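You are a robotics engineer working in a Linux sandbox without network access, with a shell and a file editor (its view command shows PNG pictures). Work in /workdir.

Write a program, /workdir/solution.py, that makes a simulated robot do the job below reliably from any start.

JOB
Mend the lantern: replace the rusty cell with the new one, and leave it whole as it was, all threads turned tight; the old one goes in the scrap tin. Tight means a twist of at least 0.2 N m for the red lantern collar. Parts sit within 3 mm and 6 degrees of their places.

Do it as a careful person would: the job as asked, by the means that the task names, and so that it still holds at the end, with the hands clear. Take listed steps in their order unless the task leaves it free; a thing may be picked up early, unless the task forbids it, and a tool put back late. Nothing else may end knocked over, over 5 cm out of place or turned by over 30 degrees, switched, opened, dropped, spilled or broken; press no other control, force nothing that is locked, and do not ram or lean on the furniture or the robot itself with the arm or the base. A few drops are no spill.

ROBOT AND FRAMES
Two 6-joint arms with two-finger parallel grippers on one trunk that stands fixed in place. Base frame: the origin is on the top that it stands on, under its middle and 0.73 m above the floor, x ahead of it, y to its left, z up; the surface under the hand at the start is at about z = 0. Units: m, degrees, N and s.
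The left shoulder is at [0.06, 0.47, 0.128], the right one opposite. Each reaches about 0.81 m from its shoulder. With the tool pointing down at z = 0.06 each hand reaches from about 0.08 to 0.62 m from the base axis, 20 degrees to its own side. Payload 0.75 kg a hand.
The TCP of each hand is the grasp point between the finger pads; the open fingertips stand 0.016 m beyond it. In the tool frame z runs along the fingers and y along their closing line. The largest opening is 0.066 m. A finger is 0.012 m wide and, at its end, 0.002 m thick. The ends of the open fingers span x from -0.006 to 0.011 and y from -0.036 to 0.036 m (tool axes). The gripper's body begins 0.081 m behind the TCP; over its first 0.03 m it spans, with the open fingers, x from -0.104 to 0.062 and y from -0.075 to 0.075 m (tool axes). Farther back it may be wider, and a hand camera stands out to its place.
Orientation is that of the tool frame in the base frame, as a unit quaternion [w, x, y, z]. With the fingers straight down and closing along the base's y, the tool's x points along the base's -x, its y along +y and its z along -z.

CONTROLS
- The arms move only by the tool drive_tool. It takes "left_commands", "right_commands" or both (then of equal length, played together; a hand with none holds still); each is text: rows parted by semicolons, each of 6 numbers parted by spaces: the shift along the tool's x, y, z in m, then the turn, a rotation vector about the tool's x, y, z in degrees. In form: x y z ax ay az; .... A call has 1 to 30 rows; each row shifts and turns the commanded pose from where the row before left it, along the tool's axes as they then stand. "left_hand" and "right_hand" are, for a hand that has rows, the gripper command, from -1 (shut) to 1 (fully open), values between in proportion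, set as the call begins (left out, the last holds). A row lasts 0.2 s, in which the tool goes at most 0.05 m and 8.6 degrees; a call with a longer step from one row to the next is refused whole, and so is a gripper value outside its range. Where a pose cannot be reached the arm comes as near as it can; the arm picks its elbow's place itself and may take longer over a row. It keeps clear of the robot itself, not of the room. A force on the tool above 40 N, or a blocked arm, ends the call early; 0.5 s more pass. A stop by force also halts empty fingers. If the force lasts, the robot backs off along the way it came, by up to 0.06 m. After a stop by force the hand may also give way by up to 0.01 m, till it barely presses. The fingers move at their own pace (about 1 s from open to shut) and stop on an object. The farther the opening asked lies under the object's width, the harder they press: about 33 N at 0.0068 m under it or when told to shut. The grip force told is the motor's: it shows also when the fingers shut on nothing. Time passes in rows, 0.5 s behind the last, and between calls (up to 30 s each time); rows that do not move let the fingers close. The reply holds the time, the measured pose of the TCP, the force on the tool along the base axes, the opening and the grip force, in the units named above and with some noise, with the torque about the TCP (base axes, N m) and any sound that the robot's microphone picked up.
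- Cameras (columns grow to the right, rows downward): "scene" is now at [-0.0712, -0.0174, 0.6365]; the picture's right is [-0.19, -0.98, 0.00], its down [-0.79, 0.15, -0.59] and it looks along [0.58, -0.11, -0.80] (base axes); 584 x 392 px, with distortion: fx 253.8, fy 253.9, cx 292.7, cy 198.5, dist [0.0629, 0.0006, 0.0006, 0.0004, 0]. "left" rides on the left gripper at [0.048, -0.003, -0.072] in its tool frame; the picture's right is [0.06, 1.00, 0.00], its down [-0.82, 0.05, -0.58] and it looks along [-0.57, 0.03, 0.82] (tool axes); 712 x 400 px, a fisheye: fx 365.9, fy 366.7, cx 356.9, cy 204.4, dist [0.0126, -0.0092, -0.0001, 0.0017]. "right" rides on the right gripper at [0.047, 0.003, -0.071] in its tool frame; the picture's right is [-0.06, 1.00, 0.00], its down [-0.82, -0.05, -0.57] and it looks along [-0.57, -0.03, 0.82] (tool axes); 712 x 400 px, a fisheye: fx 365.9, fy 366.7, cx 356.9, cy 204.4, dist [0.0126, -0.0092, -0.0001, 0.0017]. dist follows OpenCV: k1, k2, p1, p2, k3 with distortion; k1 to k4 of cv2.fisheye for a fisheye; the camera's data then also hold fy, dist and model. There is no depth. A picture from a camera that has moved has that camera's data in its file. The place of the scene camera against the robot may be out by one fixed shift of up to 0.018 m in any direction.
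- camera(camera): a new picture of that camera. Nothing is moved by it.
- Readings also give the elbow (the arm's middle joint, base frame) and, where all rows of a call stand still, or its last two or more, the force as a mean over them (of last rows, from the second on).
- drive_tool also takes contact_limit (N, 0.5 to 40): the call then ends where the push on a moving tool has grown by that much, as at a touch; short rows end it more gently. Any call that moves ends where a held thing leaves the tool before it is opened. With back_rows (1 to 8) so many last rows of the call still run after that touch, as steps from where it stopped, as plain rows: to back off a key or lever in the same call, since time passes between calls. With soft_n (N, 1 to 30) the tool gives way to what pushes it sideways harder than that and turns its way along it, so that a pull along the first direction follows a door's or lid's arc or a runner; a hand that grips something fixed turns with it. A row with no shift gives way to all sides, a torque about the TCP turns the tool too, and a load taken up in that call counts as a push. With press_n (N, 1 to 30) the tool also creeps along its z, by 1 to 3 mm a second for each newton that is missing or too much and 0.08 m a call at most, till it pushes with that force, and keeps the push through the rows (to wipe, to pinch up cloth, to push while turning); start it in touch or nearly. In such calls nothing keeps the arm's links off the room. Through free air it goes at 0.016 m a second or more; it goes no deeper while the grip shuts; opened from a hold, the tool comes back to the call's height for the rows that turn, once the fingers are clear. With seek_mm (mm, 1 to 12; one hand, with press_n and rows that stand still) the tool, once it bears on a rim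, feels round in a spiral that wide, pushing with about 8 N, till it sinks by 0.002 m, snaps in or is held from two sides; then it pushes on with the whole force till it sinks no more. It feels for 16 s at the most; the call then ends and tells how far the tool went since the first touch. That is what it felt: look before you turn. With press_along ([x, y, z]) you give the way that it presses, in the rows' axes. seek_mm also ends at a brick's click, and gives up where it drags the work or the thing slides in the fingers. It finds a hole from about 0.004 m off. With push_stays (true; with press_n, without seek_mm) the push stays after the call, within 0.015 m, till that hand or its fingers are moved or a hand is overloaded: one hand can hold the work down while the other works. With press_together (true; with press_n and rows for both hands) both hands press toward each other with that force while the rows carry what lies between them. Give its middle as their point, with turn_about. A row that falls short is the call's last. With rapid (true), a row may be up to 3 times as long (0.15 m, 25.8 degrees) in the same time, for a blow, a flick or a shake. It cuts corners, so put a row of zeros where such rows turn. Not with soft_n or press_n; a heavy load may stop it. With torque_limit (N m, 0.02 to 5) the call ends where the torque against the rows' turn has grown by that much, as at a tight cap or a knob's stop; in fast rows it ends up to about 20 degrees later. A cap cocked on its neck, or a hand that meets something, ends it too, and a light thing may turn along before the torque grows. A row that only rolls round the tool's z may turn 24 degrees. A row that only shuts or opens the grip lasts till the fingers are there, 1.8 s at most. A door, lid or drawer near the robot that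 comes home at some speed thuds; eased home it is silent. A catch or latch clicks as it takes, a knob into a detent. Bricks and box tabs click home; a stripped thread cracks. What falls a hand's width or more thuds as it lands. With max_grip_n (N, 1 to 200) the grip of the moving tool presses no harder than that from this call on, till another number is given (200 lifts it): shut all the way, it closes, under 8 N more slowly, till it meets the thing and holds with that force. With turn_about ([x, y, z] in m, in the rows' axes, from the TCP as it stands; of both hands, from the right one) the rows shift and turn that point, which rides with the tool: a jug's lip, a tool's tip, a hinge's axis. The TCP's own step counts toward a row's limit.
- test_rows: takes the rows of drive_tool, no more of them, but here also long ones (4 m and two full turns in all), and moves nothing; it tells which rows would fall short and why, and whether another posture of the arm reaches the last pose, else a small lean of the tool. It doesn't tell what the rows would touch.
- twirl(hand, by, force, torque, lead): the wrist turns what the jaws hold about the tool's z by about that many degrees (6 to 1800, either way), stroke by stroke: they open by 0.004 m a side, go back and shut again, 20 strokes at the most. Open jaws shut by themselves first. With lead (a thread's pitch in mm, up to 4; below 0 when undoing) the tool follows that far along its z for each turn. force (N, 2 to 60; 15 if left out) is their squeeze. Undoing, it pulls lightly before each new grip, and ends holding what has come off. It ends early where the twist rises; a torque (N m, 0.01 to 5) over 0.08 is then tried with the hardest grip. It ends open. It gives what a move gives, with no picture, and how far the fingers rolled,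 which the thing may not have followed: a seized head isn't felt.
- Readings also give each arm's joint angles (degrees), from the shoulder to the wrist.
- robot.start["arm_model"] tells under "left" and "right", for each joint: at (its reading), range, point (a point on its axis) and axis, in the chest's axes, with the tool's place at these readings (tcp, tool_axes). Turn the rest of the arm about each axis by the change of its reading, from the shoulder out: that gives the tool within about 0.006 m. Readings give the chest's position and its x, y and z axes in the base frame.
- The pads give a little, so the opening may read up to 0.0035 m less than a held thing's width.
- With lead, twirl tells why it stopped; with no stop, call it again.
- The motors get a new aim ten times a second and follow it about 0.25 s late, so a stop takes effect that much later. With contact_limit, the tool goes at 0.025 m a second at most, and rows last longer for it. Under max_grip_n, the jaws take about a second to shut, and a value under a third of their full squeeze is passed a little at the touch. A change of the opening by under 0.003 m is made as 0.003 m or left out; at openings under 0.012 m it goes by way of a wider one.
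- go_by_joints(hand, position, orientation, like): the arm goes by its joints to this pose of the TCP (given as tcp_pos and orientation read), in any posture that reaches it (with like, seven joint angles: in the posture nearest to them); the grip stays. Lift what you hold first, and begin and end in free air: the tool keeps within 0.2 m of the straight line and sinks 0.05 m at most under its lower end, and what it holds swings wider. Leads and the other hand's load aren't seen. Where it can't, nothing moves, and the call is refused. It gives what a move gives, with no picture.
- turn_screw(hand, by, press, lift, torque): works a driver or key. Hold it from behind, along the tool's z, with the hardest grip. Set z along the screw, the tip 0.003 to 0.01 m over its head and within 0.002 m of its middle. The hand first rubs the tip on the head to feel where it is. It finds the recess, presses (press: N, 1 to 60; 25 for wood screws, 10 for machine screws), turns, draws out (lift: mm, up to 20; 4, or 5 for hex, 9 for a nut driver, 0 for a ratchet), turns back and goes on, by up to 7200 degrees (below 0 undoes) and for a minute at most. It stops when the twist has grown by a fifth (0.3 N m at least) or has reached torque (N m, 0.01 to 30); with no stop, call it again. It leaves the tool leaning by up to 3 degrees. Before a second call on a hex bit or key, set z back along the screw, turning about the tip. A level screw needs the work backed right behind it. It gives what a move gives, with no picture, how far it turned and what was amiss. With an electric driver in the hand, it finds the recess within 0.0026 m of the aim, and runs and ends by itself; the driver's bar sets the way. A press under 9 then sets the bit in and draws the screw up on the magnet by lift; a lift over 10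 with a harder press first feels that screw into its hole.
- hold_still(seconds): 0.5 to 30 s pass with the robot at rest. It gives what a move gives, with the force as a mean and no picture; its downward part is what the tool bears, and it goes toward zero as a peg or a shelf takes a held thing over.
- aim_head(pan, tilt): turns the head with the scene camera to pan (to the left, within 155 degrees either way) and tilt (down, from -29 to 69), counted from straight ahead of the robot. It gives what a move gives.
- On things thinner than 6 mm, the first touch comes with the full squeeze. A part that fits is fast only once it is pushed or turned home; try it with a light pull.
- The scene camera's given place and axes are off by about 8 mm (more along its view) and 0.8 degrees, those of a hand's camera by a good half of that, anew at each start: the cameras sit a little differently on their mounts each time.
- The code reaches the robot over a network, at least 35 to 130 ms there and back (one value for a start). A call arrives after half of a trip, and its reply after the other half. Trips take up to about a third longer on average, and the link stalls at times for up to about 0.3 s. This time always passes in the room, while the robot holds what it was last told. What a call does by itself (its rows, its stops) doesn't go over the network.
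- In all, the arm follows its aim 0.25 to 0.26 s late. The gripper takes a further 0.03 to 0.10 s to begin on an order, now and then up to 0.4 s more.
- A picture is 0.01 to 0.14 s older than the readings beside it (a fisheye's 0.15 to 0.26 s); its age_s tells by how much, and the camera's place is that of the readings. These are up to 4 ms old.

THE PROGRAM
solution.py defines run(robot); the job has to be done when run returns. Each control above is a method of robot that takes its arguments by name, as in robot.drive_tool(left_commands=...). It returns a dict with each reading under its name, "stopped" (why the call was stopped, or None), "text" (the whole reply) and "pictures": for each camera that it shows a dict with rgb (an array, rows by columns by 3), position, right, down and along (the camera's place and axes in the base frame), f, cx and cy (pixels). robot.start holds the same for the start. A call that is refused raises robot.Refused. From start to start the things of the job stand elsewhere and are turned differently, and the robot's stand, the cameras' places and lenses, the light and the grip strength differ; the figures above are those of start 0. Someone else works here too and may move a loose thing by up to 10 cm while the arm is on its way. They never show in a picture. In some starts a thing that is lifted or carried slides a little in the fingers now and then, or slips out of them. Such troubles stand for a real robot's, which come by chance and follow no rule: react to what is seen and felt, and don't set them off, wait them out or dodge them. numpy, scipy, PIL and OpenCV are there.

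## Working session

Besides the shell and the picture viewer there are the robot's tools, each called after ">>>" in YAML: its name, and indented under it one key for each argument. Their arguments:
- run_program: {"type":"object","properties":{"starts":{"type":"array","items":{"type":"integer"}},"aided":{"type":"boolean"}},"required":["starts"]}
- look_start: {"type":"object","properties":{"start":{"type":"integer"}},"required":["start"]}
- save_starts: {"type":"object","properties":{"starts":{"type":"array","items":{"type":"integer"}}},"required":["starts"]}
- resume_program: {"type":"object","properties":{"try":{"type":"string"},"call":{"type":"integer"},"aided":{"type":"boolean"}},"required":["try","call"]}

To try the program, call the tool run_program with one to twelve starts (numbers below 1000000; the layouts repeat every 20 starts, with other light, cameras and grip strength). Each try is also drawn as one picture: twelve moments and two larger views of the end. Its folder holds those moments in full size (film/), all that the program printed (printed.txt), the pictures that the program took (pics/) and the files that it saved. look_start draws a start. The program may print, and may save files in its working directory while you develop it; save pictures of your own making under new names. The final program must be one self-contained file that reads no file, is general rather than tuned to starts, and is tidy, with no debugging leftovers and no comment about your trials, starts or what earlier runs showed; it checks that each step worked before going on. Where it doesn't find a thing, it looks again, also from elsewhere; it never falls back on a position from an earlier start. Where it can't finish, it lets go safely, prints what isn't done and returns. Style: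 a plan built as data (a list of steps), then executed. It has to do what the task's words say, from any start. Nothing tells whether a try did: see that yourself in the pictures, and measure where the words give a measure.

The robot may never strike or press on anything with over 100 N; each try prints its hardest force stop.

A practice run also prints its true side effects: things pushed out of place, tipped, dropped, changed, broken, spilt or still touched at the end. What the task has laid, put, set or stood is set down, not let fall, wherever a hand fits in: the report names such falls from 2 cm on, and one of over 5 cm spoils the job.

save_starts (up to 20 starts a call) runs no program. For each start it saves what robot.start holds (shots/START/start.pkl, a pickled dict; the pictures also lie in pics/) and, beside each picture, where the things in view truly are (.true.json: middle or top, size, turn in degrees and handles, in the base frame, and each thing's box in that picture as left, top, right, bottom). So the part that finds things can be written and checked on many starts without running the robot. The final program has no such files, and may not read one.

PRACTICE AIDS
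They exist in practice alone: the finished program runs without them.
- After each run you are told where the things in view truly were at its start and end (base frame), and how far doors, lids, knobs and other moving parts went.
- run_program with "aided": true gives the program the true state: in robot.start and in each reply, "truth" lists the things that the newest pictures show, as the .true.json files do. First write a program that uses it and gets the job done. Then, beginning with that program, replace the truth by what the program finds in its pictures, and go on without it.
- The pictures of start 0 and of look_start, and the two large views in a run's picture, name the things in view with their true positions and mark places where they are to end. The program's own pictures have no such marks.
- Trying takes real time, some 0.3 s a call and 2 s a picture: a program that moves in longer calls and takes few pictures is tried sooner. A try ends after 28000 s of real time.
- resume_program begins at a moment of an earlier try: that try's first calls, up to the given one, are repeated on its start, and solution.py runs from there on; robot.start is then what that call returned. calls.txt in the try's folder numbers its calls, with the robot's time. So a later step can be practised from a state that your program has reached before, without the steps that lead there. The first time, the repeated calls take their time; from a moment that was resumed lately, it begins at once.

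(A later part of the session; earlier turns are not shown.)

```bash
cd /workdir; cat src/50_bench.py
```

```text
# ---------------------------------------------------------------- the bench and what is on it

ON_BENCH, IN_LANTERN, IN_TIN = "on the bench", "in the lantern", "in the tin"
IN_HAND, ON_HEAD, LOST = "in the hand", "on the light head", "lost"
NECK_TOP, TIN_FLOOR = 0.056, 0.004
LOOK_HEIGHT = 0.16
MIDDLE_LEAN, SLANT = np.radians([7, 12])

# Points on the back of a finger (y counted from its pad), and on the gripper's body and the wrist (tool frame).
FINGER = 1e-3 * np.array([(x, y, z) for z, y, xs in ((16, 3, (-6, 9)), (0, 9, (-8, 12)), (-15, 16, (-13, 15)),
                                                     (-30, 23, (-19, 18)), (-50, 33, (-25, 0, 22))) for x in xs])
BODY = 1e-3 * np.array([(x, y, -60) for x in (35, 70) for y in (-15, 15)]
                       + [(x, y, z) for x in np.linspace(-104, 62, 7) for y in np.linspace(-75, 75, 6) for z in (-81, -111)]
                       + [(x, y, z) for x in (-50, 0, 50) for y in (-50, 0, 50) for z in (-150, -190, -230)])


class Part:
    """A loose thing. Heights in m: of its underside when seated in the lantern, of what it has to pass
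    over on the way there, and of the pads above its underside; width is that between the pads."""

    def __init__(self, name, shape, place, seat=0.0, rim=0.0, hold=0.0, width=0.0):
        self.name, self.shape, self.place = name, shape, place
        self.seat, self.rim, self.hold, self.width = seat, rim, hold, width
        self.pose = None
        self.fallen = False
        self.tilt = 0.0

    @property
    def model(self):
        return FALLEN[self.shape] if self.fallen else self.shape

    @property
    def settled(self):
        """Whether it stands upright and, in the lantern, has gone all the way down."""
        return not self.fallen and self.pose.p[2] < self.seat + 0.01

    @property
    def middle(self):
        return self.shape.middle(self.pose)

    @property
    def top(self):
        return self.model.box(self.pose)[-1]

    @property
    def span(self):
        """The opening with which the fingers go round it."""
        return min(self.width + 0.015, MAX_OPENING) if self.fallen else MAX_OPENING


def hand_points(opening=MAX_OPENING):
    finger = FINGER + [0, opening / 2, 0]
    return np.vstack([finger, finger * [1, -1, 1], BODY])


def distances(points, boxes):
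    """The level distance from each of these points to each of these boxes."""
    x, y = np.moveaxis(points[:, None, :2] - boxes[:, :2], -1, 0)
    cos, sin = np.cos(boxes[:, 2]), np.sin(boxes[:, 2])
    beyond = np.abs(np.dstack([cos * x + sin * y, cos * y - sin * x])) - boxes[:, 3:5]
    return np.linalg.norm(np.maximum(beyond, 0), axis=-1) + np.minimum(beyond.max(-1), 0) - boxes[:, 5]


def at_least(pose, height):
    return pose.shifted(max(0.0, height - pose.p[2]) * UP)


def grasp_pose(point, yaw, lean, roll=0.0):
    """The hand's pose with the middle of its pads at this point, rolled about the level line towards yaw."""
    pose = hand_pose(point, yaw, lean).nudged(np.r_[0, 0, 0, about_z(yaw)[:, 0] * roll])
    return pose.shifted(-pose.R @ PAD)


def carry_pose(grip, point, yaw, tilt=0.0):
    """The hand's pose at which a part held like this has this tilt, and its underside's middle at the point."""
    R = hand_pose(point, yaw).R
    axis = R @ grip.R[:, 2]
    R = rotation(unit(np.cross(axis, UP)) * (np.arccos(np.clip(axis[2], -1, 1)) - tilt)) @ R
    return Pose(R, point - R @ grip.p)


def least_lean(arm, *points):
    """The least lean with which the arm can work at all these points, or None."""
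    for lean in np.radians([0, 10, 20, -15]):
        if all(arm.reaches(hand_pose(at_height(point + margin * unit(point - arm.shoulder), LOOK_HEIGHT + 0.015),
                                     bearing(arm.shoulder, point), lean)) for point in points for margin in (0.01, -0.01)):
            return lean
    return None


class Bench:
    """What is known of the things on the bench, and where that leaves room."""

    def __init__(self):
        self.parts = {part.name: part for part in (
            Part("collar", COLLAR, IN_LANTERN, seat=0.051, rim=0.124, hold=0.022, width=0.057),
            Part("globe", GLOBE, IN_LANTERN, seat=0.059, rim=0.114, hold=0.038, width=0.0443),
            Part("reflector", REFLECTOR, ON_HEAD, seat=0.082, rim=0.114, hold=0.012, width=0.0368),
            Part("head", HEAD, IN_LANTERN, seat=0.056, rim=0.078, hold=0.014, width=0.038),
            Part("rusty cell", OLD_CELL, IN_LANTERN, seat=0.008, rim=NECK_TOP, hold=0.059, width=0.0316),
            Part("new cell", NEW_CELL, ON_BENCH, seat=0.008, rim=NECK_TOP, hold=0.059, width=0.0316),
            Part("tin", TIN, ON_BENCH))}
        self.tin = self.parts["tin"]
        self.lantern = self.overview = None
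        self.clutter = np.zeros((0, 7))
        self.taken = []

    def at(self, place):
        return [part for part in self.parts.values() if part.place == place]

    def seat_pose(self, part):
        return upright(at_height(self.lantern.p, part.seat))

    def place_lantern(self, pose):
        self.lantern = pose
        for part in self.at(IN_LANTERN):
            part.pose = self.seat_pose(part)

    def bareness(self, places, span):
        """The share of bare wood round each of these places in the first picture from the head."""
        around = places[:, None] + bench_grid(np.zeros(3), span, span / 4)
        return sample(colour_map(self.overview, "wood"), self.overview.pixels(around)).mean(1)

    def map_clutter(self):
        """Notes the places that are taken by things which are no part of the job."""
        places = bench_grid([0.1, 0, 0.015], 0.7, 0.025)
        places = places[(places[:, 0] > -0.15) & (places[:, 0] < 0.65) & (self.room(places) > 0.06)]
        places = places[self.bareness(places, 0.012) < 0.3]
        self.clutter = np.c_[places[:, :2], np.tile([0, 0, 0, 0.018, 0.2], (len(places), 1))]

    def obstacles(self, without=()):
        """Boxes round everything that stands on the bench."""
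        found = [(*self.lantern.p[:2], yaw_of(self.lantern), half, half, rounding, top)
                 for half, rounding, top in ((FRAME_HALF, 0.002, FRAME_TOP), (FOOT_HALF, 0.002, FOOT_TOP), (0, 0.025, NECK_TOP))]
        return np.array(found + [part.model.box(part.pose) for part in self.parts.values()
                                 if part.pose is not None and part.place != IN_HAND and part not in without])

    def room(self, places, without=()):
        """The distance from each of these places to the nearest obstacle."""
        return distances(places, self.obstacles(without)).min(1)

    def clearance(self, pose, without=(), opening=MAX_OPENING):
        """The room round the hand; one that leans far also has to mind the bench and the clutter."""
        hand, boxes = hand_points(opening), self.obstacles(without)
        points = pose.apply(hand)
        if pose.R[2, 2] > -0.85:
            boxes = np.vstack([boxes, self.clutter])
        room = np.maximum(distances(points, boxes), points[:, 2:] - boxes[:, -1])
        return min(room.min(), 4 * points[hand[:, 2] < FINGERTIP, 2].min())

    def ceiling(self):
        """The height at which fingertips or a carried part pass over everything."""
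        return max(self.obstacles()[:, -1].max(), 0.07) + 0.014

    def lifted(self, arm, pose):
        """The pose, raised so far that the hand and its load pass over everything."""
        lowest = pose.apply(hand_points())[:, 2].min()
        if arm.held:
            lowest = min(lowest, (pose @ arm.grip).apply(FALLEN[arm.held.shape].circles)[:, 2].min())
        return pose.shifted(max(0.0, self.ceiling() - lowest) * UP)

    def can_work(self, arm, pose, without=()):
        """Whether the hand has room at this pose, and reaches it from above."""
        return self.clearance(pose, without) > 0 and arm.reaches(pose) and arm.reaches(at_least(pose, LOOK_HEIGHT + 0.012))

    def ways(self, arm, pose_at, point, without=()):
        """The poses pose_at(yaw) at which the hand can work, those with the most room first."""
        def merit(turn):
            return min(self.clearance(poses[turn], without), 0.012) - 0.002 * abs(turn)

        heading = bearing(arm.shoulder, point)
        poses = {turn: pose_at(heading + turn) for turn in np.radians([0, -20, 20, -40, 40, -65, 65, -90, 90])}
        return (poses[turn] for turn in sorted(poses, key=merit, reverse=True) if self.can_work(arm, poses[turn], without))

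    def ways_down(self, arm, point, without=()):
        """The hand's poses at which its load rests on this point."""
        return self.ways(arm, lambda yaw: carry_pose(arm.grip, point, yaw, arm.held.tilt), point, without)

    def grips(self, part, pose, arms, turning, least_room=0.0):
        """Grips on a fallen part at this pose: for turning it a quarter nearer to upright, or else just to move it.

        Each is the arm, the hand's pose and the part's next tilt; those with the most room come first."""
        heading, tilt = attitude(pose)
        rests = np.array([SLANT, part.model.lie, np.pi])
        wanted = rests[max(np.abs(rests - tilt).argmin() - turning, 0)]
        if tilt > 3:
            sides = product(np.radians(np.arange(0, 360, 30)), (1, -1) if turning else (1,))
        else:
            sides = ((0.0, 1), (np.pi, -1))
        slants = np.radians([(0, 0)] if turning else list(product((0, -20, 20), (0,) if tilt > 3 else (0, -17, 17))))
        waists, trials = part.model.waists[:1 if turning else None], []
        for (turn, way), (lean, roll), waist in product(sides, slants, waists):
            point = pose.apply(waist * UP) + 0.002 * UP
            hand = grasp_pose(point, heading + turn, MIDDLE_LEAN + lean + way * (wanted - tilt) / 2, roll)
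            room = self.clearance(hand, [part], part.span)
            if room > least_room:
                trials.append((min(room, 0.008) - 0.004 * (abs(lean) + abs(roll)) - 0.1 * abs(waist - waists[0]), hand))
        for _, hand in sorted(trials, key=lambda trial: -trial[0]):
            for arm in arms:
                if arm.reaches(hand) and arm.reaches(hand.shifted((self.ceiling() + 0.008) * UP)):
                    yield arm, hand, wanted

    def landing(self, arm, takers):
        """The hand's pose for setting its load on a free spot, from which the takers can go on with it."""
        part = arm.held
        for spot in self.free_spots(part, takers):
            for hand in self.ways_down(arm, spot + FALLEN[part.shape].resting(spot, 0.0, part.tilt).p * UP):
                poses = [(hand @ arm.grip).nudged(np.r_[np.zeros(5), turn]) for turn in (-0.12, 0, 0.12)]
                if part.tilt <= SLANT or all(any(self.grips(part, pose, takers, True, 0.008)) for pose in poses):
                    return hand
        raise Trouble(f"there is no free place for the {part.name}")

    def neighbour(self, part):
        """The nearest part that stands close by and may be moved, or None."""
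        others = [other for other in self.at(ON_BENCH) if other not in (part, self.tin) and not other.fallen]
        other = min(others, key=lambda other: gap(other.middle, part.middle), default=None)
        return other if other and gap(other.middle, part.middle) < 0.085 else None

    def free_spots(self, part, arms):
        """Bare places on the bench that these arms reach well, away from the other things; the best first."""
        spots = bench_grid([0.27, 0, 0], 0.4, 0.02)
        spots = spots[(spots[:, 0] > 0.14) & (spots[:, 0] < 0.37)]
        room = np.min([self.room(spots, [part])] + [np.linalg.norm(spots - spot, axis=1) - 0.03 for spot in self.taken], 0)
        spans = np.array([np.linalg.norm((spots - arm.shoulder)[:, :2], axis=1) for arm in arms])
        cost = 8 * np.maximum((0.13 if part.fallen else 0.1) - room, 0) + 9 * (room < 0.04) \
            + 6 * np.maximum(spans.max(0) - 0.53, 0) + 10 * np.maximum(0.27 - spans.min(0), 0) \
            + 2 * np.maximum(0.9 - self.bareness(spots, 0.05), 0) \
            + 0.5 * np.linalg.norm(spots - self.lantern.p, axis=1) + 0.5 * np.abs(spots[:, 0] - 0.25)
        return (spots[i] for i in np.argsort(cost)[:80]
                if cost[i] < 9 and all(least_lean(arm, spots[i]) is not None for arm in arms))

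    def places_for(self, part, middle, span, step):
        """The places in this square where the part could be."""
        places = bench_grid(at_height(middle, 0.0), span, step)
        places = places[(places[:, 0] > 0.03) & (places[:, 0] < 0.55) & (np.abs(places[:, 1]) < 0.48)]
        return places[self.vacant(places, part)]

    def vacant(self, places, part):
        """Which places are not in the lantern's foot or the clutter nor in another thing of the part's colour."""
        vacant = np.abs(self.lantern.local(places)[:, :2]).max(1) > 0.06
        vacant &= KDTree(self.clutter[:, :2]).query(places[:, :2])[0] > 0.022
        for other in self.at(ON_BENCH):
            if other is not part and other.shape.colour == part.shape.colour:
                vacant &= np.linalg.norm((places - other.middle)[:, :2], axis=1) > other.shape.radius + 0.008
        return vacant

    def vantage(self, arm, point, yaw):
        """A pose from which the hand's camera sees this point of the bench, or None."""
        for back, lean in ((0.06, 0), (0.09, 0), (0.1, 10), (0.13, 20), (0.17, 25), (0.22, 30), (0.0, -15), (-0.04, -25)):
            pose = hand_pose(at_height(point, LOOK_HEIGHT) + about_z(yaw) @ [-back, 0, 0], yaw, np.radians(lean))
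            pose = self.lifted(arm, pose)
            if abs(pose.p[1]) < abs(arm.shoulder[1]) + 0.03 and arm.reaches(pose.shifted(0.01 * UP)):
                return pose
        return None
```

```bash
cd /workdir; sed -n 1,330p src/60_job.py
```

```text
# ---------------------------------------------------------------- the job

SQUEEZE, HALF_FACET = 25, np.pi / 16
BARE_NECK, TWO_FLANGES = -0.0025, 0.0056
PITCH, COLLAR_TIGHT, TIGHT_TWIST = 0.004, 0.038, 0.32
GOOD_FIT, SURE_FIT = 0.42, 0.5
AIMS = 1e-3 * np.array([(0, 0, 0), (0, 0, 0), (1.5, 0, 0), (-1.5, 0, 0), (0, 1.5, 0), (0, -1.5, 0)])

# Views of the lantern for calibration: yaw, lean and roll in degrees, then distance and height in m.
SURVEY = [(0, 0, 0, 0.045, 0.17), (50, 0, 0, 0.04, 0.17), (50, 0, 0, 0.09, 0.22), (0, 20, 15, 0.09, 0.18),
          (-50, 0, 0, 0.04, 0.17), (-50, -12, -15, 0.02, 0.19), (0, 0, 0, 0.1, 0.16), (-10, 0, 0, 0.02, 0.2),
          (0, 10, -15, 0.07, 0.17), (90, 0, 0, 0.05, 0.17), (30, -15, 0, 0.0, 0.17), (-30, 25, 0, 0.11, 0.15)]


class Job:
    def __init__(self, robot):
        self.robot, self.bench = robot, Bench()
        self.worker, self.helper = self.arms = [Arm(robot, "left"), Arm(robot, "right")]
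        self.twists = []

    # ---- getting about

    def rise(self, arm):
        goal = self.bench.lifted(arm, arm.pose) if self.bench.lantern else arm.pose
        if goal.p[2] > arm.pose.p[2] + 0.004:
            arm.move(goal, stride=0.008)

    def travel(self, arm, goal, within=None):
        """Up, across and down to the goal, with the other arm out of the way."""
        self.park(self.helper if arm is self.worker else self.worker)
        arm.parked = False
        above = self.bench.lifted(arm, goal)
        if gap(arm.pose.p, goal.p) > 0.015 or np.linalg.norm(arm.pose.error_to(goal)[3:]) > 0.2:
            self.rise(arm)
            arm.move(above, stride=0.012 if arm.held else 0.03, within=within if above.p[2] < goal.p[2] + 0.004 else None)
        if np.abs(arm.pose.error_to(goal) * [1, 1, 1, 0.1, 0.1, 0.1]).max() > 0.003:
            arm.move(goal, stride=0.012, within=within)

    def park(self, arm):
        if not arm.parked:
            self.rise(arm)
            arm.move(hand_pose([0.32, 0.9 * arm.shoulder[1], 0.24], 0.0))
            arm.parked = True

    def arm_for(self, point):
        """The worker if it reaches this point, else the helper."""
        nearer = gap(point, self.helper.shoulder) < gap(point, self.worker.shoulder) + 0.1
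        return self.helper if nearer and least_lean(self.worker, point) is None else self.worker

    # ---- calibrating

    def survey_pose(self, arm, yaw, lean, roll, back, height):
        """One view of the lantern, swung towards the shoulder until the arm reaches it."""
        centre = self.bench.lantern.p
        heading = bearing(arm.shoulder, centre)
        yaw, lean, roll = np.radians([yaw, lean, roll]) * [np.sign(arm.shoulder[1]), 1, 1] + [heading, 0, 0]
        pose = hand_pose(about_z(yaw) @ [-back, -np.tan(roll) * (height - 0.03), height], yaw, lean, roll)
        for swing in np.radians(np.arange(0, 45, 5)):
            swung = self.bench.lifted(arm, Pose(rotation(swing * about_z(heading) @ [0, -1, 0]), centre) @ pose)
            if arm.reaches(swung.shifted(0.005 * UP)):
                return swung
        return None

    def survey(self, arm):
        """Calibrates an arm and its camera on the lantern; the first arm also measures the lantern's place."""
        if arm.calibrated:
            return
        bench, known, views, cameras, mount = self.bench, self.worker.calibrated, [], [], None
        for entry in SURVEY:
            pose = self.survey_pose(arm, *entry)
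            if pose is None:
                continue
            self.travel(arm, pose)
            view = arm.look()
            if mount is None:
                mount = fit_mount(view, arm.given_mount)
                arm.mount = mount or arm.mount
                view.pose = view.tool @ arm.mount
            if not known and not views:
                bench.place_lantern(match_foot(view, bench.lantern.p) or bench.lantern)
            camera = fit_camera(view, bench.lantern)
            if camera is not None:
                views.append(view)
                cameras.append(camera)
        if len(views) < 4:
            raise Mishap(f"the {arm.side} camera does not see the lantern")
        lantern, screws, miss = calibrate(arm, views, cameras, bench.lantern, known)
        log('calib', arm.side, len(views), screws, '%.2f' % miss, dg(arm.offsets), mm(arm.mount.p), mm(lantern.p), dg(rotation_vector(lantern.R)))  #DBG
        if screws < 5 or miss > 1.5:
            raise Mishap(f"the {arm.side} camera's views of the lantern do not agree")
        arm.calibrated = True
        if known:
            arm.origin = bench.lantern.p - lantern.p
        else:
            bench.place_lantern(lantern)

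    # ---- finding things

    def look_over(self, pan=0):
        """A picture of the whole bench from the head, with both arms out of the way."""
        for arm in self.arms:
            self.park(arm)
        self.robot.aim_head(pan=pan, tilt=58)
        self.robot.hold_still(seconds=0.5)
        return self.aligned(View(self.robot.camera(camera="scene")["pictures"]["scene"]))

    def aligned(self, view):
        """The head's picture, with its camera shifted so that the lantern shows where it has been measured."""
        if self.worker.calibrated:
            centre = self.bench.lantern.p
            for foot, _ in spot_colour(view, FOOT, bench_grid(centre, 0.06, 0.003), 1):
                view.pose = view.pose.shifted(centre - foot)
        return view

    def look_at(self, arm, point, turn=0.0):
        """A picture of this point from the hand's camera, or None where the arm does not get there."""
        vantage = self.bench.vantage(arm, point, bearing(arm.shoulder, point) + turn)
        if vantage is None:
            return None
        self.travel(arm, vantage)
        return arm.look()

    def hints(self, view, part):
        """Places at which the head's picture shows something like the part."""
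        places = self.bench.places_for(part, [0.3, 0, 0], 0.48, 0.006)
        return [place for place, _ in spot_colour(view, part.model, places, 4)]

    def recognise(self, arm, part, point, turn=0.0):
        """Looks for the part on the bench round this point, and notes its pose if it is there."""
        view = self.look_at(arm, point, turn)
        if view is None:
            return False
        spots = spot_colour(view, part.model, self.bench.places_for(part, point, 0.14, 0.004), 4)
        fits = [part.model.fit(view, place) for place in [at_height(point, 0.0)] + [place for place, _ in spots]]
        pose, score = best(fit for fit in fits if fit[0] and self.bench.vacant(part.model.middle(fit[0])[None], part)[0])
        log('recognise', part.name, pose and (mm(pose.p), dg(attitude(pose))), '%.2f' % score)  #DBG
        shown(view, part.model, pose, '%s %.2f' % (part.name, score))  #DBG
        if score > GOOD_FIT:
            part.pose, part.place = pose, ON_BENCH
        return score > GOOD_FIT

    def guesses(self, part):
        """Where to look for a part, and from which side: where it was, then at the head's hints."""
        if part.place == ON_BENCH and part.pose is not None:
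            yield from ((part.middle, turn) for turn in (0.0, 0.8, -0.8))
        for pan, turn in ((0, 0.0), (20, 0.8), (-20, -0.8)):
            yield from ((place, turn) for place in self.hints(self.look_over(pan), part))

    def locate(self, part, arm=None):
        """Finds a part on the bench, standing or else fallen; returns the arm that has seen it."""
        for fallen in sorted({part.fallen, part.shape in FALLEN}):
            part.fallen = fallen
            for point, turn in self.guesses(part):
                finder = arm or self.arm_for(point)
                self.survey(finder)
                if self.recognise(finder, part, point, turn):
                    self.settle_attitude(finder, part)
                    return finder
        raise Trouble(f"the {part.name} is not to be found")

    def settle_attitude(self, arm, part):
        """Looks at one end of a lying part to tell which it is, and notes when a part stands upright."""
        heading, tilt = attitude(part.pose)
        if part.fallen and tilt > 0.01:
            turn = wrapped(heading - bearing(arm.shoulder, part.middle), np.pi) if tilt < 3 else 0.6
            self.recognise(arm, part, part.middle, turn)
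        if part.fallen and attitude(part.pose)[1] < 0.1:
            part.fallen, part.pose = False, upright(at_height(part.middle, 0.0))

    def fit_standing(self, view, part, pose):
        """The pose near this one at which the part stands, and its score."""
        seated = abs(pose.p[2] - part.seat) < 0.001
        hidden = NECK_TOP - part.seat if seated and part.seat < NECK_TOP - 0.01 else -1.0
        return fit_shape(view, part.shape, pose, on_level(0.005 if seated else 0.01), hidden)

    def refine(self, arm, part):
        """Measures a part that stands right under the hand."""
        view = arm.look()
        pose, score = self.fit_standing(view, part, part.pose)
        log('refine', part.name, mm(pose.p), mm(pose.p - part.pose.p), '%.2f' % score)  #DBG
        shown(view, part.shape, pose, '%s refine %.2f' % (part.name, score))  #DBG
        if score < GOOD_FIT - 0.1:
            self.doubt(part)
            raise Mishap(f"the {part.name} is not where it was")
        part.pose = pose

    def doubt(self, part):
        """Notes that a part may have fallen over; unless it was on the bench, it may be anywhere, also on the lantern."""
        part.fallen = True
        if part.place != ON_BENCH:
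            part.place, part.pose = LOST, upright(at_height(self.bench.lantern.p, min(part.rim, 0.08)))

    def shows_in_tin(self, view, part):
        floor = self.bench.tin.pose.apply(bench_grid(0.02 * UP, 0.032, 0.004) * [1.4, 1, 1])
        share = sample(colour_map(view, part.shape.colour), view.pixels(floor)).mean()
        log('in tin?', '%.2f' % share)  #DBG
        return share > 0.06

    def seek(self, part):
        """Finds a lost part: in its seat or perched above it, in the tin or on the bench."""
        view = self.look_at(self.worker, self.bench.lantern.p)
        pose, score = best(self.fit_standing(view, part, pose) for pose in (self.bench.seat_pose(part), part.pose))
        log('in seat?', part.name, mm(pose.p - self.bench.lantern.p), '%.2f' % score)  #DBG
        shown(view, part.shape, pose, '%s seat? %.2f' % (part.name, score))  #DBG
        if score > SURE_FIT and part.shape.shows_colour(view, pose):
            part.place, part.pose, part.fallen = IN_LANTERN, pose, False
            return
        if part.shape is OLD_CELL:
            tin = self.bench.tin
            if self.shows_in_tin(self.locate(tin).look(), part):
                part.place, part.pose, part.fallen = IN_TIN, upright(at_height(tin.pose.p, TIN_FLOOR)), False
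                return
        self.locate(part)

    def check_grip(self, arm):
        """Measures how the held part lies in the fingers, and returns the picture."""
        part, view = arm.held, arm.look()
        if not arm.holds():
            raise Mishap(f"the {part.name} has left the fingers")
        guess = view.tool @ arm.grip
        pose, score = fit_held(view, part.model, guess)
        log('in hand', part.name, 'w', arm.opening, 'at', mm(pose.p), 'change', mm((pose.p - guess.p) @ view.tool.R), 'tilt', dg(attitude(pose)), '%.2f' % score)  #DBG
        shown(view, part.model, pose, '%s held %.2f' % (part.name, score))  #DBG
        if score > GOOD_FIT:
            arm.grip = view.tool.inverse() @ pose
        elif part.model is HEAD:
            self.check_reflector(arm, view, score)
        view.held = view.tool @ arm.grip, part.model
        return view

    def check_reflector(self, arm, view, to_beat):
        """Sees whether the fingers hold the reflector alone; from then on it is a part of its own."""
        head, reflector = arm.held, self.bench.parts["reflector"]
        pose, score = fit_held(view, REFLECTOR, upright(view.tool.apply(PAD) - reflector.hold * UP))
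        log('reflector alone?', mm(pose.p), dg(attitude(pose)), '%.2f' % score)  #DBG
        shown(view, REFLECTOR, pose, 'refl? %.2f' % score)  #DBG
        if score > max(to_beat, 0.3) and view.tool.local(pose.p)[2] > FINGERTIP - 0.003:
            arm.held, arm.grip = reflector, view.tool.inverse() @ pose
            reflector.place, head.shape = IN_HAND, BARE_HEAD
            self.doubt(head)
            raise Mishap("the light head has slid out from under its reflector")

    # ---- taking

    def pick(self, arm, part, lean):
        """Takes a part that stands upright."""
        place, stack = part.pose.p, self.bench.at(IN_LANTERN) if part.place == IN_LANTERN else [part]
        pose = next(self.bench.ways(arm, lambda yaw: grasp_pose(place + part.hold * UP, yaw, lean), place, stack), None)
        if pose is None:
            raise Trouble(f"there is no room to grip the {part.name}")
        highest = max(other.top for other in stack)
        self.travel(arm, at_least(pose, highest + 0.03), within=0.002)
        if part.place == ON_BENCH or part.shape is not COLLAR:
            self.refine(arm, part)
        pose, part.tilt = pose.shifted(part.pose.p - place), 0.0
        arm.move(at_least(pose, min(highest + 0.024, pose.p[2] + 0.03)), stride=0.008)
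        self.grasp(arm, part, pose)

    def grasp(self, arm, part, pose):
        """Feels down to the pose, shuts the fingers on the part and lifts it."""
        if not arm.lower(pose, touch=6.0) or arm.pose.p[2] < pose.p[2] + 0.004:
            arm.set_opening(0, max_grip_n=SQUEEZE)
        log('closed', part.name, arm.opening, arm.squeeze, mm(arm.pose.p))  #DBG
        if abs(arm.opening - part.width) > 0.004:
            self.doubt(part)
            raise Mishap(f"the fingers did not close on the {part.name}")
        source, part.place = part.place, IN_HAND
        arm.held, arm.grip = part, arm.pose.inverse() @ part.pose
        arm.grip.p[1] -= arm.grip.apply(part.pose.local(pose.apply(PAD)) * UP)[1]
        if source == IN_LANTERN:
            self.draw_out(arm)
        else:
            self.rise(arm)
            self.check_grip(arm)

    def draw_out(self, arm):
        """Eases the held part off the lantern; the twist keeps its facets from catching on those of the next."""
        part, head = arm.held, self.bench.parts["head"]
        arm.roll(-HALF_FACET, rise=0.002, pace=0.1)
        if part.shape is GLOBE and head.place == IN_LANTERN:
            self.shed_head(arm)
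        arm.draw_up(part.rim + 0.004 - (arm.pose @ arm.grip).p[2])
        self.rise(arm)
        view = self.check_grip(arm)
        if head.place == IN_LANTERN and self.neck_cover(view) < BARE_NECK:
            self.land(arm, part.pose.p, IN_LANTERN, part.rim)
            if self.neck_cover(arm.look()) < BARE_NECK:
                self.doubt(head)
            raise Mishap(f"the light head came along with the {part.name}")

    def shed_head(self, arm):
        """Lifts the globe a little, and sways it for as long as the light head clings to it."""
        arm.draw_up(0.016)
        middle = arm.pose
        for swing in range(12):
            if self.neck_cover(arm.look()) > TWO_FLANGES:
                break
            aside = middle.R @ about_z(1.1 * swing) @ [0, 0.003, 0]
            for shift in (aside - 0.006 * UP, -aside - 0.006 * UP, 0):
                arm.move(middle.shifted(shift), stride=0.002, within=0.001)
        if swing:
            arm.roll(-HALF_FACET, pace=0.1)

    def neck_cover(self, view):
        """The width of the pale flanges that show at the neck's top, less that of its bare black face."""
        centre, eye, step = at_height(self.bench.lantern.p, NECK_TOP), view.pose.p, 0.0002
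        pixels = np.array([facing_arc(view, centre, radius) for radius in np.arange(0.015, 0.033, step)])
        pale = sample(colour_map(view, "grey"), pixels)
        black = ramp(sample(view.rgb, pixels).max(-1) / np.percentile(view.rgb, 80), 0.55, 0.3)
        wall = (NECK_TOP - FOOT_TOP) * (gap(eye, centre) - NECK.radius) / (eye[2] - FOOT_TOP)
        log('flange', '%.1f' % (1000 * (step * np.median((pale - black).sum(0)) + wall)))  #DBG
        return step * np.median((pale - black).sum(0)) + wall

    def fallen_grip(self, part, arms):
        """The arm and its pose for turning a fallen part or else for moving it; the fingers wedge in only as a last resort."""
        for turning, least_room in ((True, 0.002), (False, 0.0), (False, 0.0 if self.bench.neighbour(part) else -0.015)):
            for arm, pose, part.tilt in self.bench.grips(part, part.pose, arms, turning, least_room):
                log('turn over', part.name, arm.side, least_room, dg([*attitude(part.pose), part.tilt, yaw_of(pose), np.arccos(-pose.R[2, 2])]))  #DBG
                return arm, pose
        return None, None

    def turn_over(self, arm, part):
        """Turns a fallen part a quarter nearer to upright or, failing that, gets more room for doing so."""
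        pose, neighbour = self.fallen_grip(part, [arm])[1], self.bench.neighbour(part)
        if pose:
            self.travel(arm, at_least(pose, part.top + 0.024), within=0.002)
            arm.set_opening(part.span)
            self.grasp(arm, part, pose)
```

```bash
cd /workdir; sed -n 330,660p src/60_job.py
```

```text
            self.grasp(arm, part, pose)
            self.set_down(arm, [arm])
        elif neighbour:
            self.transfer(neighbour, ON_BENCH, self.locate(neighbour))
        else:
            raise Mishap(f"there is no room to grip the fallen {part.name}")

    # ---- setting down

    def hover(self, arm, pose, rim=0.0):
        """Brings the held part over this pose of the hand, clear of the rim, and takes a picture."""
        if pose is None:
            raise Mishap(f"there is no room to set the {arm.held.name} down")
        self.travel(arm, pose.shifted((max(rim - (pose @ arm.grip).p[2], 0) + 0.018) * UP), within=0.002)
        return self.check_grip(arm)

    def land(self, arm, point, place, rim=0.0):
        """Lowers the held part, guided from the rim on, and lets go if it comes to rest on the point."""
        part = arm.held
        goal = carry_pose(arm.grip, point, yaw_of(arm.pose), part.tilt)
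        guided = (goal.p[2] + 0.005, goal.p[2] + rim - point[2] + 0.002) if rim else (-1.0, -1.0)
        touched = arm.lower(goal.shifted(-0.012 * UP), guided=guided)
        pose = arm.pose @ arm.grip
        log('put', part.name, touched, mm(pose.p - point), 'tilt', dg(attitude(pose)))  #DBG
        if not arm.holds():
            raise Mishap(f"the {part.name} has left the fingers")
        if not touched or pose.p[2] > point[2] + (0.01 if part.fallen else 0.006):
            return False
        part.place, part.pose = place, Pose(pose.R if part.fallen else np.eye(3), at_height(pose.p, point[2]))
        arm.release()
        arm.move(at_least(arm.pose, part.top + 0.03), stride=0.008)
        return True

    def set_down(self, arm, takers):
        """Sets the held part where the takers reach it, after a look whether that spot is still bare."""
        bench, part = self.bench, arm.held
        pose = bench.landing(arm, takers)
        point, yaw = (pose @ arm.grip).p, yaw_of(pose)
        log('landing', mm(point), dg(yaw))  #DBG
        bench.taken.append(at_height(point, 0.0))
        view = self.hover(arm, pose, point[2] + bench.ceiling() - 0.014)
        around = bench_grid(at_height(point, 0.01), 0.03, 0.005)
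        around = around[in_sight(view, None, around)]
        covered = sum(sample(colour_map(view, colour), view.pixels(around)).sum() for colour in ("blue", "dull", "red"))
        log('bare?', len(around), '%.1f' % covered)  #DBG
        if covered > 15:
            raise Mishap(f"something stands where the {part.name} was to go")
        self.hover(arm, carry_pose(arm.grip, point, yaw, part.tilt))
        if not self.land(arm, point, ON_BENCH):
            raise Mishap(f"the {part.name} did not come to rest on the bench")
        bench.taken.pop()
        if not part.fallen:
            self.refine(arm, part)

    def into_lantern(self, arm):
        bench, part = self.bench, arm.held
        neck, point = CAPPED_NECK if bench.parts["head"].place == IN_LANTERN else NECK, bench.seat_pose(part).p
        for aim in AIMS:
            view = self.hover(arm, next(bench.ways_down(arm, point, bench.at(IN_LANTERN)), None), part.rim)
            pose, score = fit_shape(view, neck, upright(at_height(point, 0.0)), on_level(0.004))
            log('neck', mm(pose.p - bench.lantern.p), '%.2f' % score)  #DBG
            shown(view, neck, pose, 'neck %.2f' % score)  #DBG
            if score > GOOD_FIT and gap(pose.p, bench.lantern.p) < 0.006:
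                point = at_height(pose.p, part.seat)
            if self.land(arm, point + aim, IN_LANTERN, part.rim):
                if part.shape is not COLLAR:
                    self.refine(arm, part)
                return
        raise Mishap(f"the {part.name} does not go into its place")

    def into_tin(self, arm):
        part, tin = arm.held, self.bench.tin
        point, yaw = tin.pose.p, bearing(arm.shoulder, tin.pose.p)
        self.travel(arm, self.bench.lifted(arm, carry_pose(arm.grip, point + about_z(yaw) @ [-0.035, 0, 0.095], yaw)))
        view = self.check_grip(arm)
        pose, score = TIN.fit_near(view, tin.pose)
        log('tin', mm(pose.p), mm(pose.p - point), '%.2f' % score)  #DBG
        shown(view, TIN, pose, 'tin %.2f' % score)  #DBG
        if score > GOOD_FIT:
            tin.pose = pose
        else:
            self.locate(tin, arm)
        floor = at_height(tin.pose.p, TIN_FLOOR)
        self.hover(arm, next(self.bench.ways_down(arm, floor, [tin]), None), tin.top)
        if not self.land(arm, floor, IN_TIN):
            raise Mishap(f"the {part.name} did not come to rest in the tin")
        if not self.shows_in_tin(arm.look(), part):
            self.doubt(part)
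            raise Mishap(f"the {part.name} does not show in the tin")

    def advance(self, part, goal):
        """Gets a part one move nearer to standing at its goal."""
        finder = self.locate(part) if part.place == ON_BENCH else None
        if finder and part.fallen:
            arm = self.fallen_grip(part, [self.worker, self.helper])[0]
            finder = finder if arm in (None, finder) else self.locate(part, arm)
        if finder and part.fallen:
            self.turn_over(finder, part)
        elif part.place != goal or goal != ON_BENCH:
            self.transfer(part, goal, finder)

    def transfer(self, part, goal, finder):
        """Moves a standing part to its goal or, to hand it over to the other arm, to a spot of the bench."""
        bench = self.bench
        ends = [part.pose.p] + {ON_BENCH: [], IN_TIN: [bench.tin.pose.p], IN_LANTERN: [bench.lantern.p]}[goal]
        arms = [self.worker, self.helper] if part.place == ON_BENCH else [self.worker]
        arm, takers = next((arm for arm in arms if least_lean(arm, *ends) is not None), None), [self.worker]
        if arm is None:
            arm, takers, goal, ends = self.arm_for(part.pose.p), self.arms, ON_BENCH, ends[:1]
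        if goal == ON_BENCH:
            ends.append(next(bench.free_spots(part, takers), part.pose.p))
        lean = least_lean(arm, *ends)
        if lean is None:
            raise Trouble(f"the {part.name} is out of reach")
        log('transfer', part.name, arm.side, 'lean', dg(lean), goal, mm(ends[-1]))  #DBG
        if finder and arm is not finder:
            self.locate(part, arm)
        self.pick(arm, part, lean)
        if goal == ON_BENCH:
            self.set_down(arm, takers)
        elif goal == IN_TIN:
            self.into_tin(arm)
        else:
            self.into_lantern(arm)

    # ---- the collar's thread

    def at_collar(self, height, turn):
        """The upright hand's pose at the collar, when that has its underside at this height."""
        centre = self.bench.lantern.p
        point = at_height(centre, height + self.bench.parts["collar"].hold)
        return grasp_pose(point, bearing(self.worker.shoulder, centre) + turn, 0.0)

    def grip_collar(self, height, turn):
        """Rolls the open hand round the collar to this turn, and shuts it."""
        arm, goal = self.worker, self.at_collar(height, turn)
        if gap(arm.pose.p, goal.p) > 0.01 or arm.pose.p[2] > goal.p[2] + 0.02:
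            self.travel(arm, at_least(self.at_collar(height, 0.0), LANTERN_TOP + 0.026), within=0.0015)
            arm.move(self.at_collar(0.078, 0.0), stride=0.008, within=0.0015)
            arm.move(self.at_collar(height, 0.0), stride=0.006)
        arm.roll(wrapped(yaw_of(arm.pose) - yaw_of(goal) + turn) - turn)
        arm.move(goal, stride=0.006, within=0.001)
        arm.set_opening(0, max_grip_n=SQUEEZE)
        if abs(arm.opening - self.bench.parts["collar"].width) > 0.004:
            raise Mishap("the fingers did not close on the collar")

    def collar_is_free(self):
        """Raises the gripped collar a little, and sees whether the lantern's foot stays down."""
        arm, start = self.worker, self.worker.pose
        arm.move(start.shifted(0.008 * UP), stride=0.004)
        view = arm.look()
        cameras = [self.bench.lantern.shifted(rise * UP).inverse() @ view.pose for rise in (0, arm.pose.p[2] - start.p[2])]
        misses = see_foot(view, cameras[0], 12)
        log('free?', mm(arm.pose.p - start.p), [(len(misses(c)), round(float(np.median(misses(c))), 1)) for c in cameras], arm.force)  #DBG
        arm.move(start.shifted(0.001 * UP), stride=0.003)
        stayed, risen = (misses(camera) for camera in cameras)
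        return not len(stayed) or abs(np.median(stayed)) < abs(np.median(risen))

    def turn_until_tight(self):
        """Turns the collar stroke by stroke until the twist has grown enough above that of free running."""
        arm, growth = self.worker, 0.0
        while growth < TIGHT_TWIST:
            sunk = PITCH * sum(angle for angle, _ in self.twists) / (2 * np.pi)
            if sunk > 6 * PITCH:
                raise Trouble("the collar does not get tight")
            self.grip_collar(max(COLLAR_TIGHT, self.bench.parts["collar"].seat - sunk), np.pi / 2)
            arm.nudge([0, 0, -0.002, 0, 0, 0])
            turned = 0.0
            trace = []  #DBG
            while turned < 3.1 and growth < TIGHT_TWIST:
                angle = np.radians(20 if growth < 0.08 else 8 if growth < 0.2 else 4)
                arm.roll(angle, -PITCH * angle / (2 * np.pi), pace=0.12)
                turned += angle
                self.twists.append((angle, arm.moment[2]))
                growth = arm.moment[2] - np.median([twist for _, twist in self.twists[:20]])
                trace.append('%.2f/%.0f/%.0f' % (arm.moment[2], arm.force[2], arm.pose.p[2] * 1000))  #DBG
            log('screw', '%.1f' % (sunk * 1000), *trace)  #DBG
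            arm.release()
        return sum(angle for angle, _ in self.twists) / (2 * np.pi)

    # ---- the steps of the plan

    def find_lantern(self):
        bench = self.bench
        for pan in (0, 25, -25):
            bench.overview = self.look_over(pan)
            foot = spot_colour(bench.overview, FOOT, bench_grid([0.3, 0, 0], 0.3, 0.006), 1)
            if foot and foot[0][1] > 0.6:
                break
        else:
            raise Trouble("the lantern is not to be found")
        bench.place_lantern(upright(foot[0][0]))
        self.worker, self.helper = sorted(self.arms, key=lambda arm: gap(arm.shoulder, bench.lantern.p))
        self.survey(self.worker)
        self.aligned(bench.overview)

    def find_loose_things(self):
        for part in self.bench.at(ON_BENCH):
            part.pose = next((upright(place) for place in self.hints(self.bench.overview, part)), None)
        for part in self.bench.at(ON_BENCH):
            self.locate(part)
        self.bench.map_clutter()

    def unscrew(self):
        arm, collar = self.worker, self.bench.parts["collar"]
        for stroke in range(14):
            self.grip_collar(min(COLLAR_TIGHT + stroke * PITCH / 2, collar.seat), -np.pi / 2)
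            arm.roll(-np.pi, PITCH / 2)
            log('undo', stroke, mm(arm.pose.p), arm.force, arm.moment, arm.opening)  #DBG
            undone = COLLAR_TIGHT + (stroke + 1) * PITCH / 2 > collar.seat and self.collar_is_free()
            arm.release()
            if undone:
                arm.roll(np.pi / 2)
                return
        raise Trouble("the collar does not come off")

    def put(self, name, goal):
        part = self.bench.parts[name]
        for _ in range(8):
            if part.place == ON_HEAD or part.place == goal and part.settled:
                return
            self.advance(part, goal)
        raise Trouble(f"the {name} could not be put {goal}")

    def screw_down(self):
        """A collar that binds before it has run down its thread is undone and started anew."""
        if self.turn_until_tight() < 2.3:
            self.twists = []
            self.unscrew()
            raise Mishap("the collar binds too early")

    def withdraw(self):
        self.rise(self.worker)  #DBG
        self.look_at(self.worker, self.bench.lantern.p)  #DBG
        for arm in self.arms:
            self.park(arm)
        self.look_over()  #DBG

    # ---- when something goes wrong

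    def free_hands(self):
        """Opens the hands that carry nothing, notes what they have lost, and raises both."""
        for arm in self.arms:
            if arm.held and not arm.holds():
                self.doubt(arm.held)
            if not arm.holds() and (arm.held or not arm.parked):
                arm.release()
            self.rise(arm)

    def unload(self):
        for arm in self.arms:
            if arm.held:
                self.set_down(arm, [arm])

    def recover(self):
        """Sets down what is still held, and finds what has been moved or lost."""
        self.free_hands()
        self.unload()
        if self.worker.calibrated:
            for part in self.bench.at(ON_BENCH):
                if part is not self.bench.tin or not self.bench.at(IN_TIN):
                    self.locate(part)
            for part in self.bench.at(LOST):
                self.seek(part)

    def carry_out(self, step, *arguments):
        for attempt in range(6):
            try:
                if attempt:
                    self.recover()
                return step(self, *arguments)
            except (Mishap, self.robot.Refused) as mishap:
                print(f"Mishap: {mishap}.")
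                log('MISHAP', mishap)  #DBG
        raise Trouble("there were too many mishaps")

    def give_up(self):
        """Sets down what is held and takes the hands away, as far as that can be done."""
        for action in (self.free_hands, self.unload, self.free_hands, self.unload, self.withdraw):
            try:
                action()
            except (Trouble, self.robot.Refused) as trouble:
                print(f"While letting go: {trouble}.")


PLAN = [
    ("find the lantern", Job.find_lantern),
    ("find the new cell and the scrap tin", Job.find_loose_things),
    ("unscrew the collar", Job.unscrew),
    ("take the collar off", Job.put, "collar", ON_BENCH),
    ("take the globe off", Job.put, "globe", ON_BENCH),
    ("take the light head with its reflector off", Job.put, "head", ON_BENCH),
    ("put the rusty cell in the scrap tin", Job.put, "rusty cell", IN_TIN),
    ("put the new cell in", Job.put, "new cell", IN_LANTERN),
    ("put the light head back", Job.put, "head", IN_LANTERN),
    ("put the reflector back, if it has come off", Job.put, "reflector", IN_LANTERN),
    ("put the globe back", Job.put, "globe", IN_LANTERN),
    ("put the collar back", Job.put, "collar", IN_LANTERN),
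    ("screw the collar tight", Job.screw_down),
    ("take the hands away", Job.withdraw),
]


def run(robot):
    job = Job(robot)
    first = restore(job)  #DBG
    for index, (_, *step) in enumerate(PLAN):
        if index < first: continue  #DBG
        checkpoint(job, index)  #DBG
        log('STEP', _)  #DBG
        try:
            job.carry_out(*step)
        except Trouble as trouble:
            log('TROUBLE', trouble)  #DBG
            job.give_up()
            print(f"Stopped: {trouble}. Not done: " + "; ".join(entry[0] for entry in PLAN[index:]) + ".")
            return
    print("The lantern is mended.")
```

```bash
cd /workdir; cat dev/dbg.py; cat dev/slip.py; cat dev/res.py dev/sum.sh dev/ev.sh dev/sub.py; cat dev/off2.py; ls shots | wc -l; ls shots/0 shots/0/pics
```

```text
import pickle, time, traceback
np.set_printoptions(precision=3, suppress=True, linewidth=200)
SHORT={'white light head':'head','silver reflector':'refl','clear lantern globe':'globe','red lantern collar':'collar','red lantern foot':'foot','cell':'new','rusty cell':'old','scrap tin':'tin'}
class Rec:
    def __init__(s, robot):
        s._r=robot; s.start=robot.start; s.Refused=robot.Refused; s.log=[]; s.f=open('notes.txt','w'); s.last=robot.start; s.seen={}; s.views=[]; s.ims=[]; s.pic=0; s.checkpoints={}
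        if globals().get('RESUME'): s.start=RESUME['start']; s.log=[('skip',{},{})]*RESUME['call']
    def __getattr__(s, name):
        def f(**k):
            r=getattr(s._r,name)(**k)
            s.log.append((name,k,{a:b for a,b in r.items() if a!='pictures'}))
            if name=='camera': s.pic=len(s.log); s.data=r['pictures'][k['camera']]
            if 'clock' in r: s.last=r
            extra=[l for l in r['text'].split('\n') if l and not l.startswith(('clock','left','right','chest','head pan','taken','stop','hardest'))]
            if extra or r['stopped']: log('   [%s]'%name,r['stopped'],extra)
            if name=='camera' and r.get('truth'):
                T=r['truth']['things'] if isinstance(r['truth'],dict) else r['truth']; out=[]
                for t in T:
                    if 'centre' in t and t['name'] in SHORT:
                        c=np.array(t['centre'])*1000;o=s.seen.get(t['name'])
                        if o is None or abs(o[0]-c).max()>1.5 or abs(o[1]-t.get('tilt',0))>1.5:
                            s.seen[t['name']]=c,t.get('tilt',0);out.append('%s %d %d %d y%d t%d'%(SHORT[t['name']],*c.round(),t['yaw'],t.get('tilt',0)))
                if out: log('          TRUE',' | '.join(out))
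            return r
        return f
def log(*a): print('#%d t%.0f'%(len(RB.log),RB.last['clock']),*a,file=RB.f,flush=True)
def mm(v): return (np.asarray(v)*1000).round(1)
def dg(v): return np.degrees(v).round(1)
def seen(arm,v):
    T=RB.log[-1][2].get('truth')
    RB.views.append(dict(i=RB.pic,side=arm.side,data={k:x for k,x in RB.data.items() if k!='rgb'},pose=(v.pose.R,v.pose.p),tool=(v.tool.R,v.tool.p),joints=v.joints,opening=v.opening,truth=T,
        held=arm.held and (arm.held.name,arm.grip.R,arm.grip.p)))
def shown(v,shape,pose,text,S=240):
    if pose is None: im=cv2.resize(v.rgb[::-1,::-1,::-1].astype(np.uint8),(S,S))
    else:
        pts,tan=shape.outline(pose.local(v.pose.p));px=v.pixels(pose.apply(pts));c=(px.max(0)+px.min(0))/2;k=S/(np.ptp(px,axis=0).max()*1.35)
        M=np.array([[-k,0,S/2+k*c[0]],[0,-k,S/2+k*c[1]]]);im=cv2.warpAffine((255*(v.rgb/255)**.75).astype(np.uint8)[...,::-1].copy(),M,(S,S),flags=cv2.INTER_CUBIC)
        for p,ok in zip(px,in_sight(v,shape,pose.apply(pts))): cv2.circle(im,tuple(np.round((M@[*p,1])*8).astype(int).tolist()),6,(0,255,0) if ok else (255,0,255),-1,cv2.LINE_AA,3)
    cv2.putText(im,'%d %s'%(RB.pic,text),(3,12),0,.42,(0,255,255));RB.ims.append(im)
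def P2(p): return None if p is None else (p.R,p.p)
def UP2(p): return None if p is None else Pose(*p)
ARMKEYS='offsets slack command joints origin calibrated parked opening squeeze force moment'.split()
def checkpoint(job,index):
    B=job.bench;o=B.overview
    st=dict(index=index,start={k:(v if k!='pictures' else {c:dict(d,rgb=np.zeros((4,4,3),np.uint8)) for c,d in v.items()}) for k,v in RB.start.items() if k!='truth'},
        lantern=P2(B.lantern),worker=job.worker.side,clutter=B.clutter,parts={n:{k:(P2(v) if k=='pose' else v) for k,v in p.__dict__.items() if k in('pose','place','fallen','tilt')} for n,p in B.parts.items()},
        arms=[dict({k:getattr(a,k) for k in ARMKEYS},mount=P2(a.mount)) for a in job.arms],
        overview=o and dict(rgb=cv2.imencode('.jpg',o.rgb.astype(np.uint8),[1,95])[1].tobytes(),f=o.f[0],fy=o.f[1],cx=o.centre[0],cy=o.centre[1],dist=o.k[:5],position=o.pose.p,right=o.pose.R[:,0],down=o.pose.R[:,1],along=o.pose.R[:,2]))
    RB.checkpoints[len(RB.log)]=st
def restore(job):
    st=globals().get('RESUME');B=job.bench
    if not st: return 0
    B.lantern=UP2(st['lantern']);B.clutter=st['clutter']
    for n,d in st['parts'].items(): B.parts[n].__dict__.update(d,pose=UP2(d['pose']))
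    if B.parts['reflector'].place!=ON_HEAD: B.parts['head'].shape=BARE_HEAD
    for a,d in zip(job.arms,st['arms']):
        for k in ARMKEYS: setattr(a,k,d[k])
        a.mount=UP2(d['mount'])
    job.worker,job.helper=job.arms if st['worker']=='left' else job.arms[::-1]
    o=st['overview'];B.overview=View(dict(o,rgb=cv2.imdecode(np.frombuffer(o['rgb'],np.uint8),1)))
    return st['index']
_run=run
def run(robot):
    global RB
    RB=Rec(robot)
    try: _run(RB)
    except Exception: log(traceback.format_exc()); raise
    finally:
        pickle.dump(({a:b for a,b in RB.start.items() if a!='pictures'},RB.log,RB.views),open('log.pkl','wb'))
        pickle.dump(RB.checkpoints,open('checkpoints.pkl','wb'))
        ims=RB.ims
        if ims:
            while len(ims)%8: ims.append(ims[0]*0)
            cv2.imwrite('fits.jpg',np.vstack([np.hstack(ims[i:i+8]) for i in range(0,len(ims),8)]))

SLIP=dict(rng=None,armed=None,p=0.45,done=set())
_grasp=Job.grasp
def grasp(self,arm,part,pose):
    if SLIP['rng'] is None: SLIP['rng']=np.random.default_rng(int(abs(self.worker.offsets).sum()*1e7))
    key=(part.name,part.place);SLIP['armed']=None
    _grasp(self,arm,part,pose)
    if not part.fallen and key not in SLIP['done'] and SLIP['rng'].random()<SLIP['p']: SLIP['armed']=SLIP['rng'].uniform(-.1,1.1)
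    SLIP['done'].add(key)
Job.grasp=grasp
_follow=Arm.follow
def follow(self,way):
    if self.held and SLIP['armed'] is not None and gap(self.forward(way[-1]).p,self.forward(self.joints).p)>.04:
        k=int(np.clip(SLIP['armed'],0,1)*len(way));SLIP['armed']=None
        if k: _follow(self,way[:k])
        log('DROP',self.held.name,'%d/%d'%(k,len(way)),mm((self.pose@self.grip).p-JOB[0].bench.lantern.p))
        rest=(way[k:k+2]+[way[-1]]*2)[:2] if k else [self.joints]*2
        self.send([self.command+q-self.joints for q in rest],opening=self.held.width+.009)
        self.set_opening(.066)
        self.held.width+=1
        try: raise Mishap('dev slip')
        finally: SLIP['fix']=self.held
    _follow(self,way)
Arm.follow=follow
JOB=[]
_init=Job.__init__
def init(self,robot): _init(self,robot);JOB[:]=[self];SLIP.update(rng=None,armed=None,done=set())
Job.__init__=init
_fh=Job.free_hands
def fh(self):
    try: _fh(self)
    finally:
        if SLIP.get('fix'): SLIP.pop('fix').width-=1
Job.free_hands=fh
import sys,pickle,base64,subprocess
run,call=sys.argv[1],int(sys.argv[2]);C=pickle.load(open(f'runs/{run}/checkpoints.pkl','rb'))
call=max(c for c in C if c<=call);st=dict(C[call],call=call);st['start'].pop('truth',None)
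open('dev/resume_state.py','w').write("\nimport base64\nRESUME=pickle.loads(base64.b64decode(%r))\n"%base64.b64encode(pickle.dumps(st))+''.join(open(f).read() for f in sys.argv[3:]))
subprocess.run(['./mk.sh','dev/resume_state.py']);print('resume',run,'call',call,'step',st['index'])
#!/bin/bash
# key events of a run
for d in runs/$1_*; do echo "== $d $(tail -1 $d/notes.txt | cut -d' ' -f1-2) $(tail -1 $d/printed.txt | cut -c1-90)"; grep -E "MISHAP|TROUBLE|Error|turn over|in seat|DROP" $d/notes.txt | cut -c1-150; done
#!/bin/bash
# events of one try from a call on: dev/ev.sh 035_start101 FROM [TO]
awk -v a=${2:-0} -v b=${3:-99999} '{n=substr($1,2)+0; if(n>=a&&n<=b)print}' runs/$1/notes.txt | grep -vE " (lower|draw|undo|screw|neck|calib|free\?|flange|\[drive_tool\]) " | sed -E 's/ t[0-9]+ +/ /; s/array\(//g; s/[][()]//g; s/ +/ /g; s/([0-9])\.[0-9]?([ ,]|$)/\1\2/g; s/ ,/,/g' | cut -c1-${W:-140}
def sub(f,*pairs):
    s=open(f).read()
    for a,b in pairs:
        assert a in s,(f,a)
        s=s.replace(a,b)
    open(f,'w').write(s)
import sys,pickle,time,glob,json;sys.path.insert(0,'.')
import numpy as np
from PIL import Image
exec(''.join(open(f).read() for f in sorted(glob.glob('src/*.py'))))
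exec(open('dev/dbg.py').read().split('_run=run')[0])
class RBc: pass
RB=RBc();RB.ims=[];RB.pic=0;RB.log=[];RB.last={'clock':0};RB.f=sys.stdout
SH={'collar':COLLAR,'globe':GLOBE,'head':HEAD,'rusty cell':OLD_CELL,'new cell':NEW_CELL,'tin':TIN}
TN={'collar':'red lantern collar','globe':'clear lantern globe','head':'white light head','rusty cell':'rusty cell','new cell':'cell','tin':'scrap tin','refl':'silver reflector'}
def views(run,only=None):
    st,lg,V=pickle.load(open(f'runs/{run}/log.pkl','rb'));files=sorted(f for f in glob.glob(f'runs/{run}/pics/*.png') if not f.split('/')[-1].startswith('000_'))
    files.sort(key=lambda f:int(f.split('/')[-1].split('_')[0]))
    cams=[i+1 for i,l in enumerate(lg) if l[0]=='camera'];F=dict(zip(cams,files))
    for d in V:
        if only and d['i'] not in only: continue
        v=View(dict(d['data'],rgb=np.array(Image.open(F[d['i']]).convert('RGB'))));v.pose=Pose(*d['pose']);v.tool=Pose(*d['tool']);v.joints=d['joints'];v.opening=d['opening'];v.i=d['i'];v.truth=d['truth'];v.side=d['side'];v.file=F[d['i']]
        if d['held']: v.held=(v.tool@Pose(*d['held'][1:]),SH[d['held'][0]])
        RB.pic=v.i
        yield v
def true(v,name):
    T=v.truth or []
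    for t in (T['things'] if isinstance(T,dict) else T):
        if t['name']==TN[name] and 'centre' in t: return t
def sheet(cols=8,out='dev/m.png'):
    ims=RB.ims
    while len(ims)%cols: ims.append(ims[0]*0)
    cv2.imwrite(out,np.vstack([np.hstack(ims[i:i+cols]) for i in range(0,len(ims),cols)]))
20
shots/0:
pics
start.pkl

shots/0/pics:
000_left.json
000_left.png
000_left.true.json
000_right.json
000_right.png
000_right.true.json
000_scene.json
000_scene.png
000_scene.true.json
```

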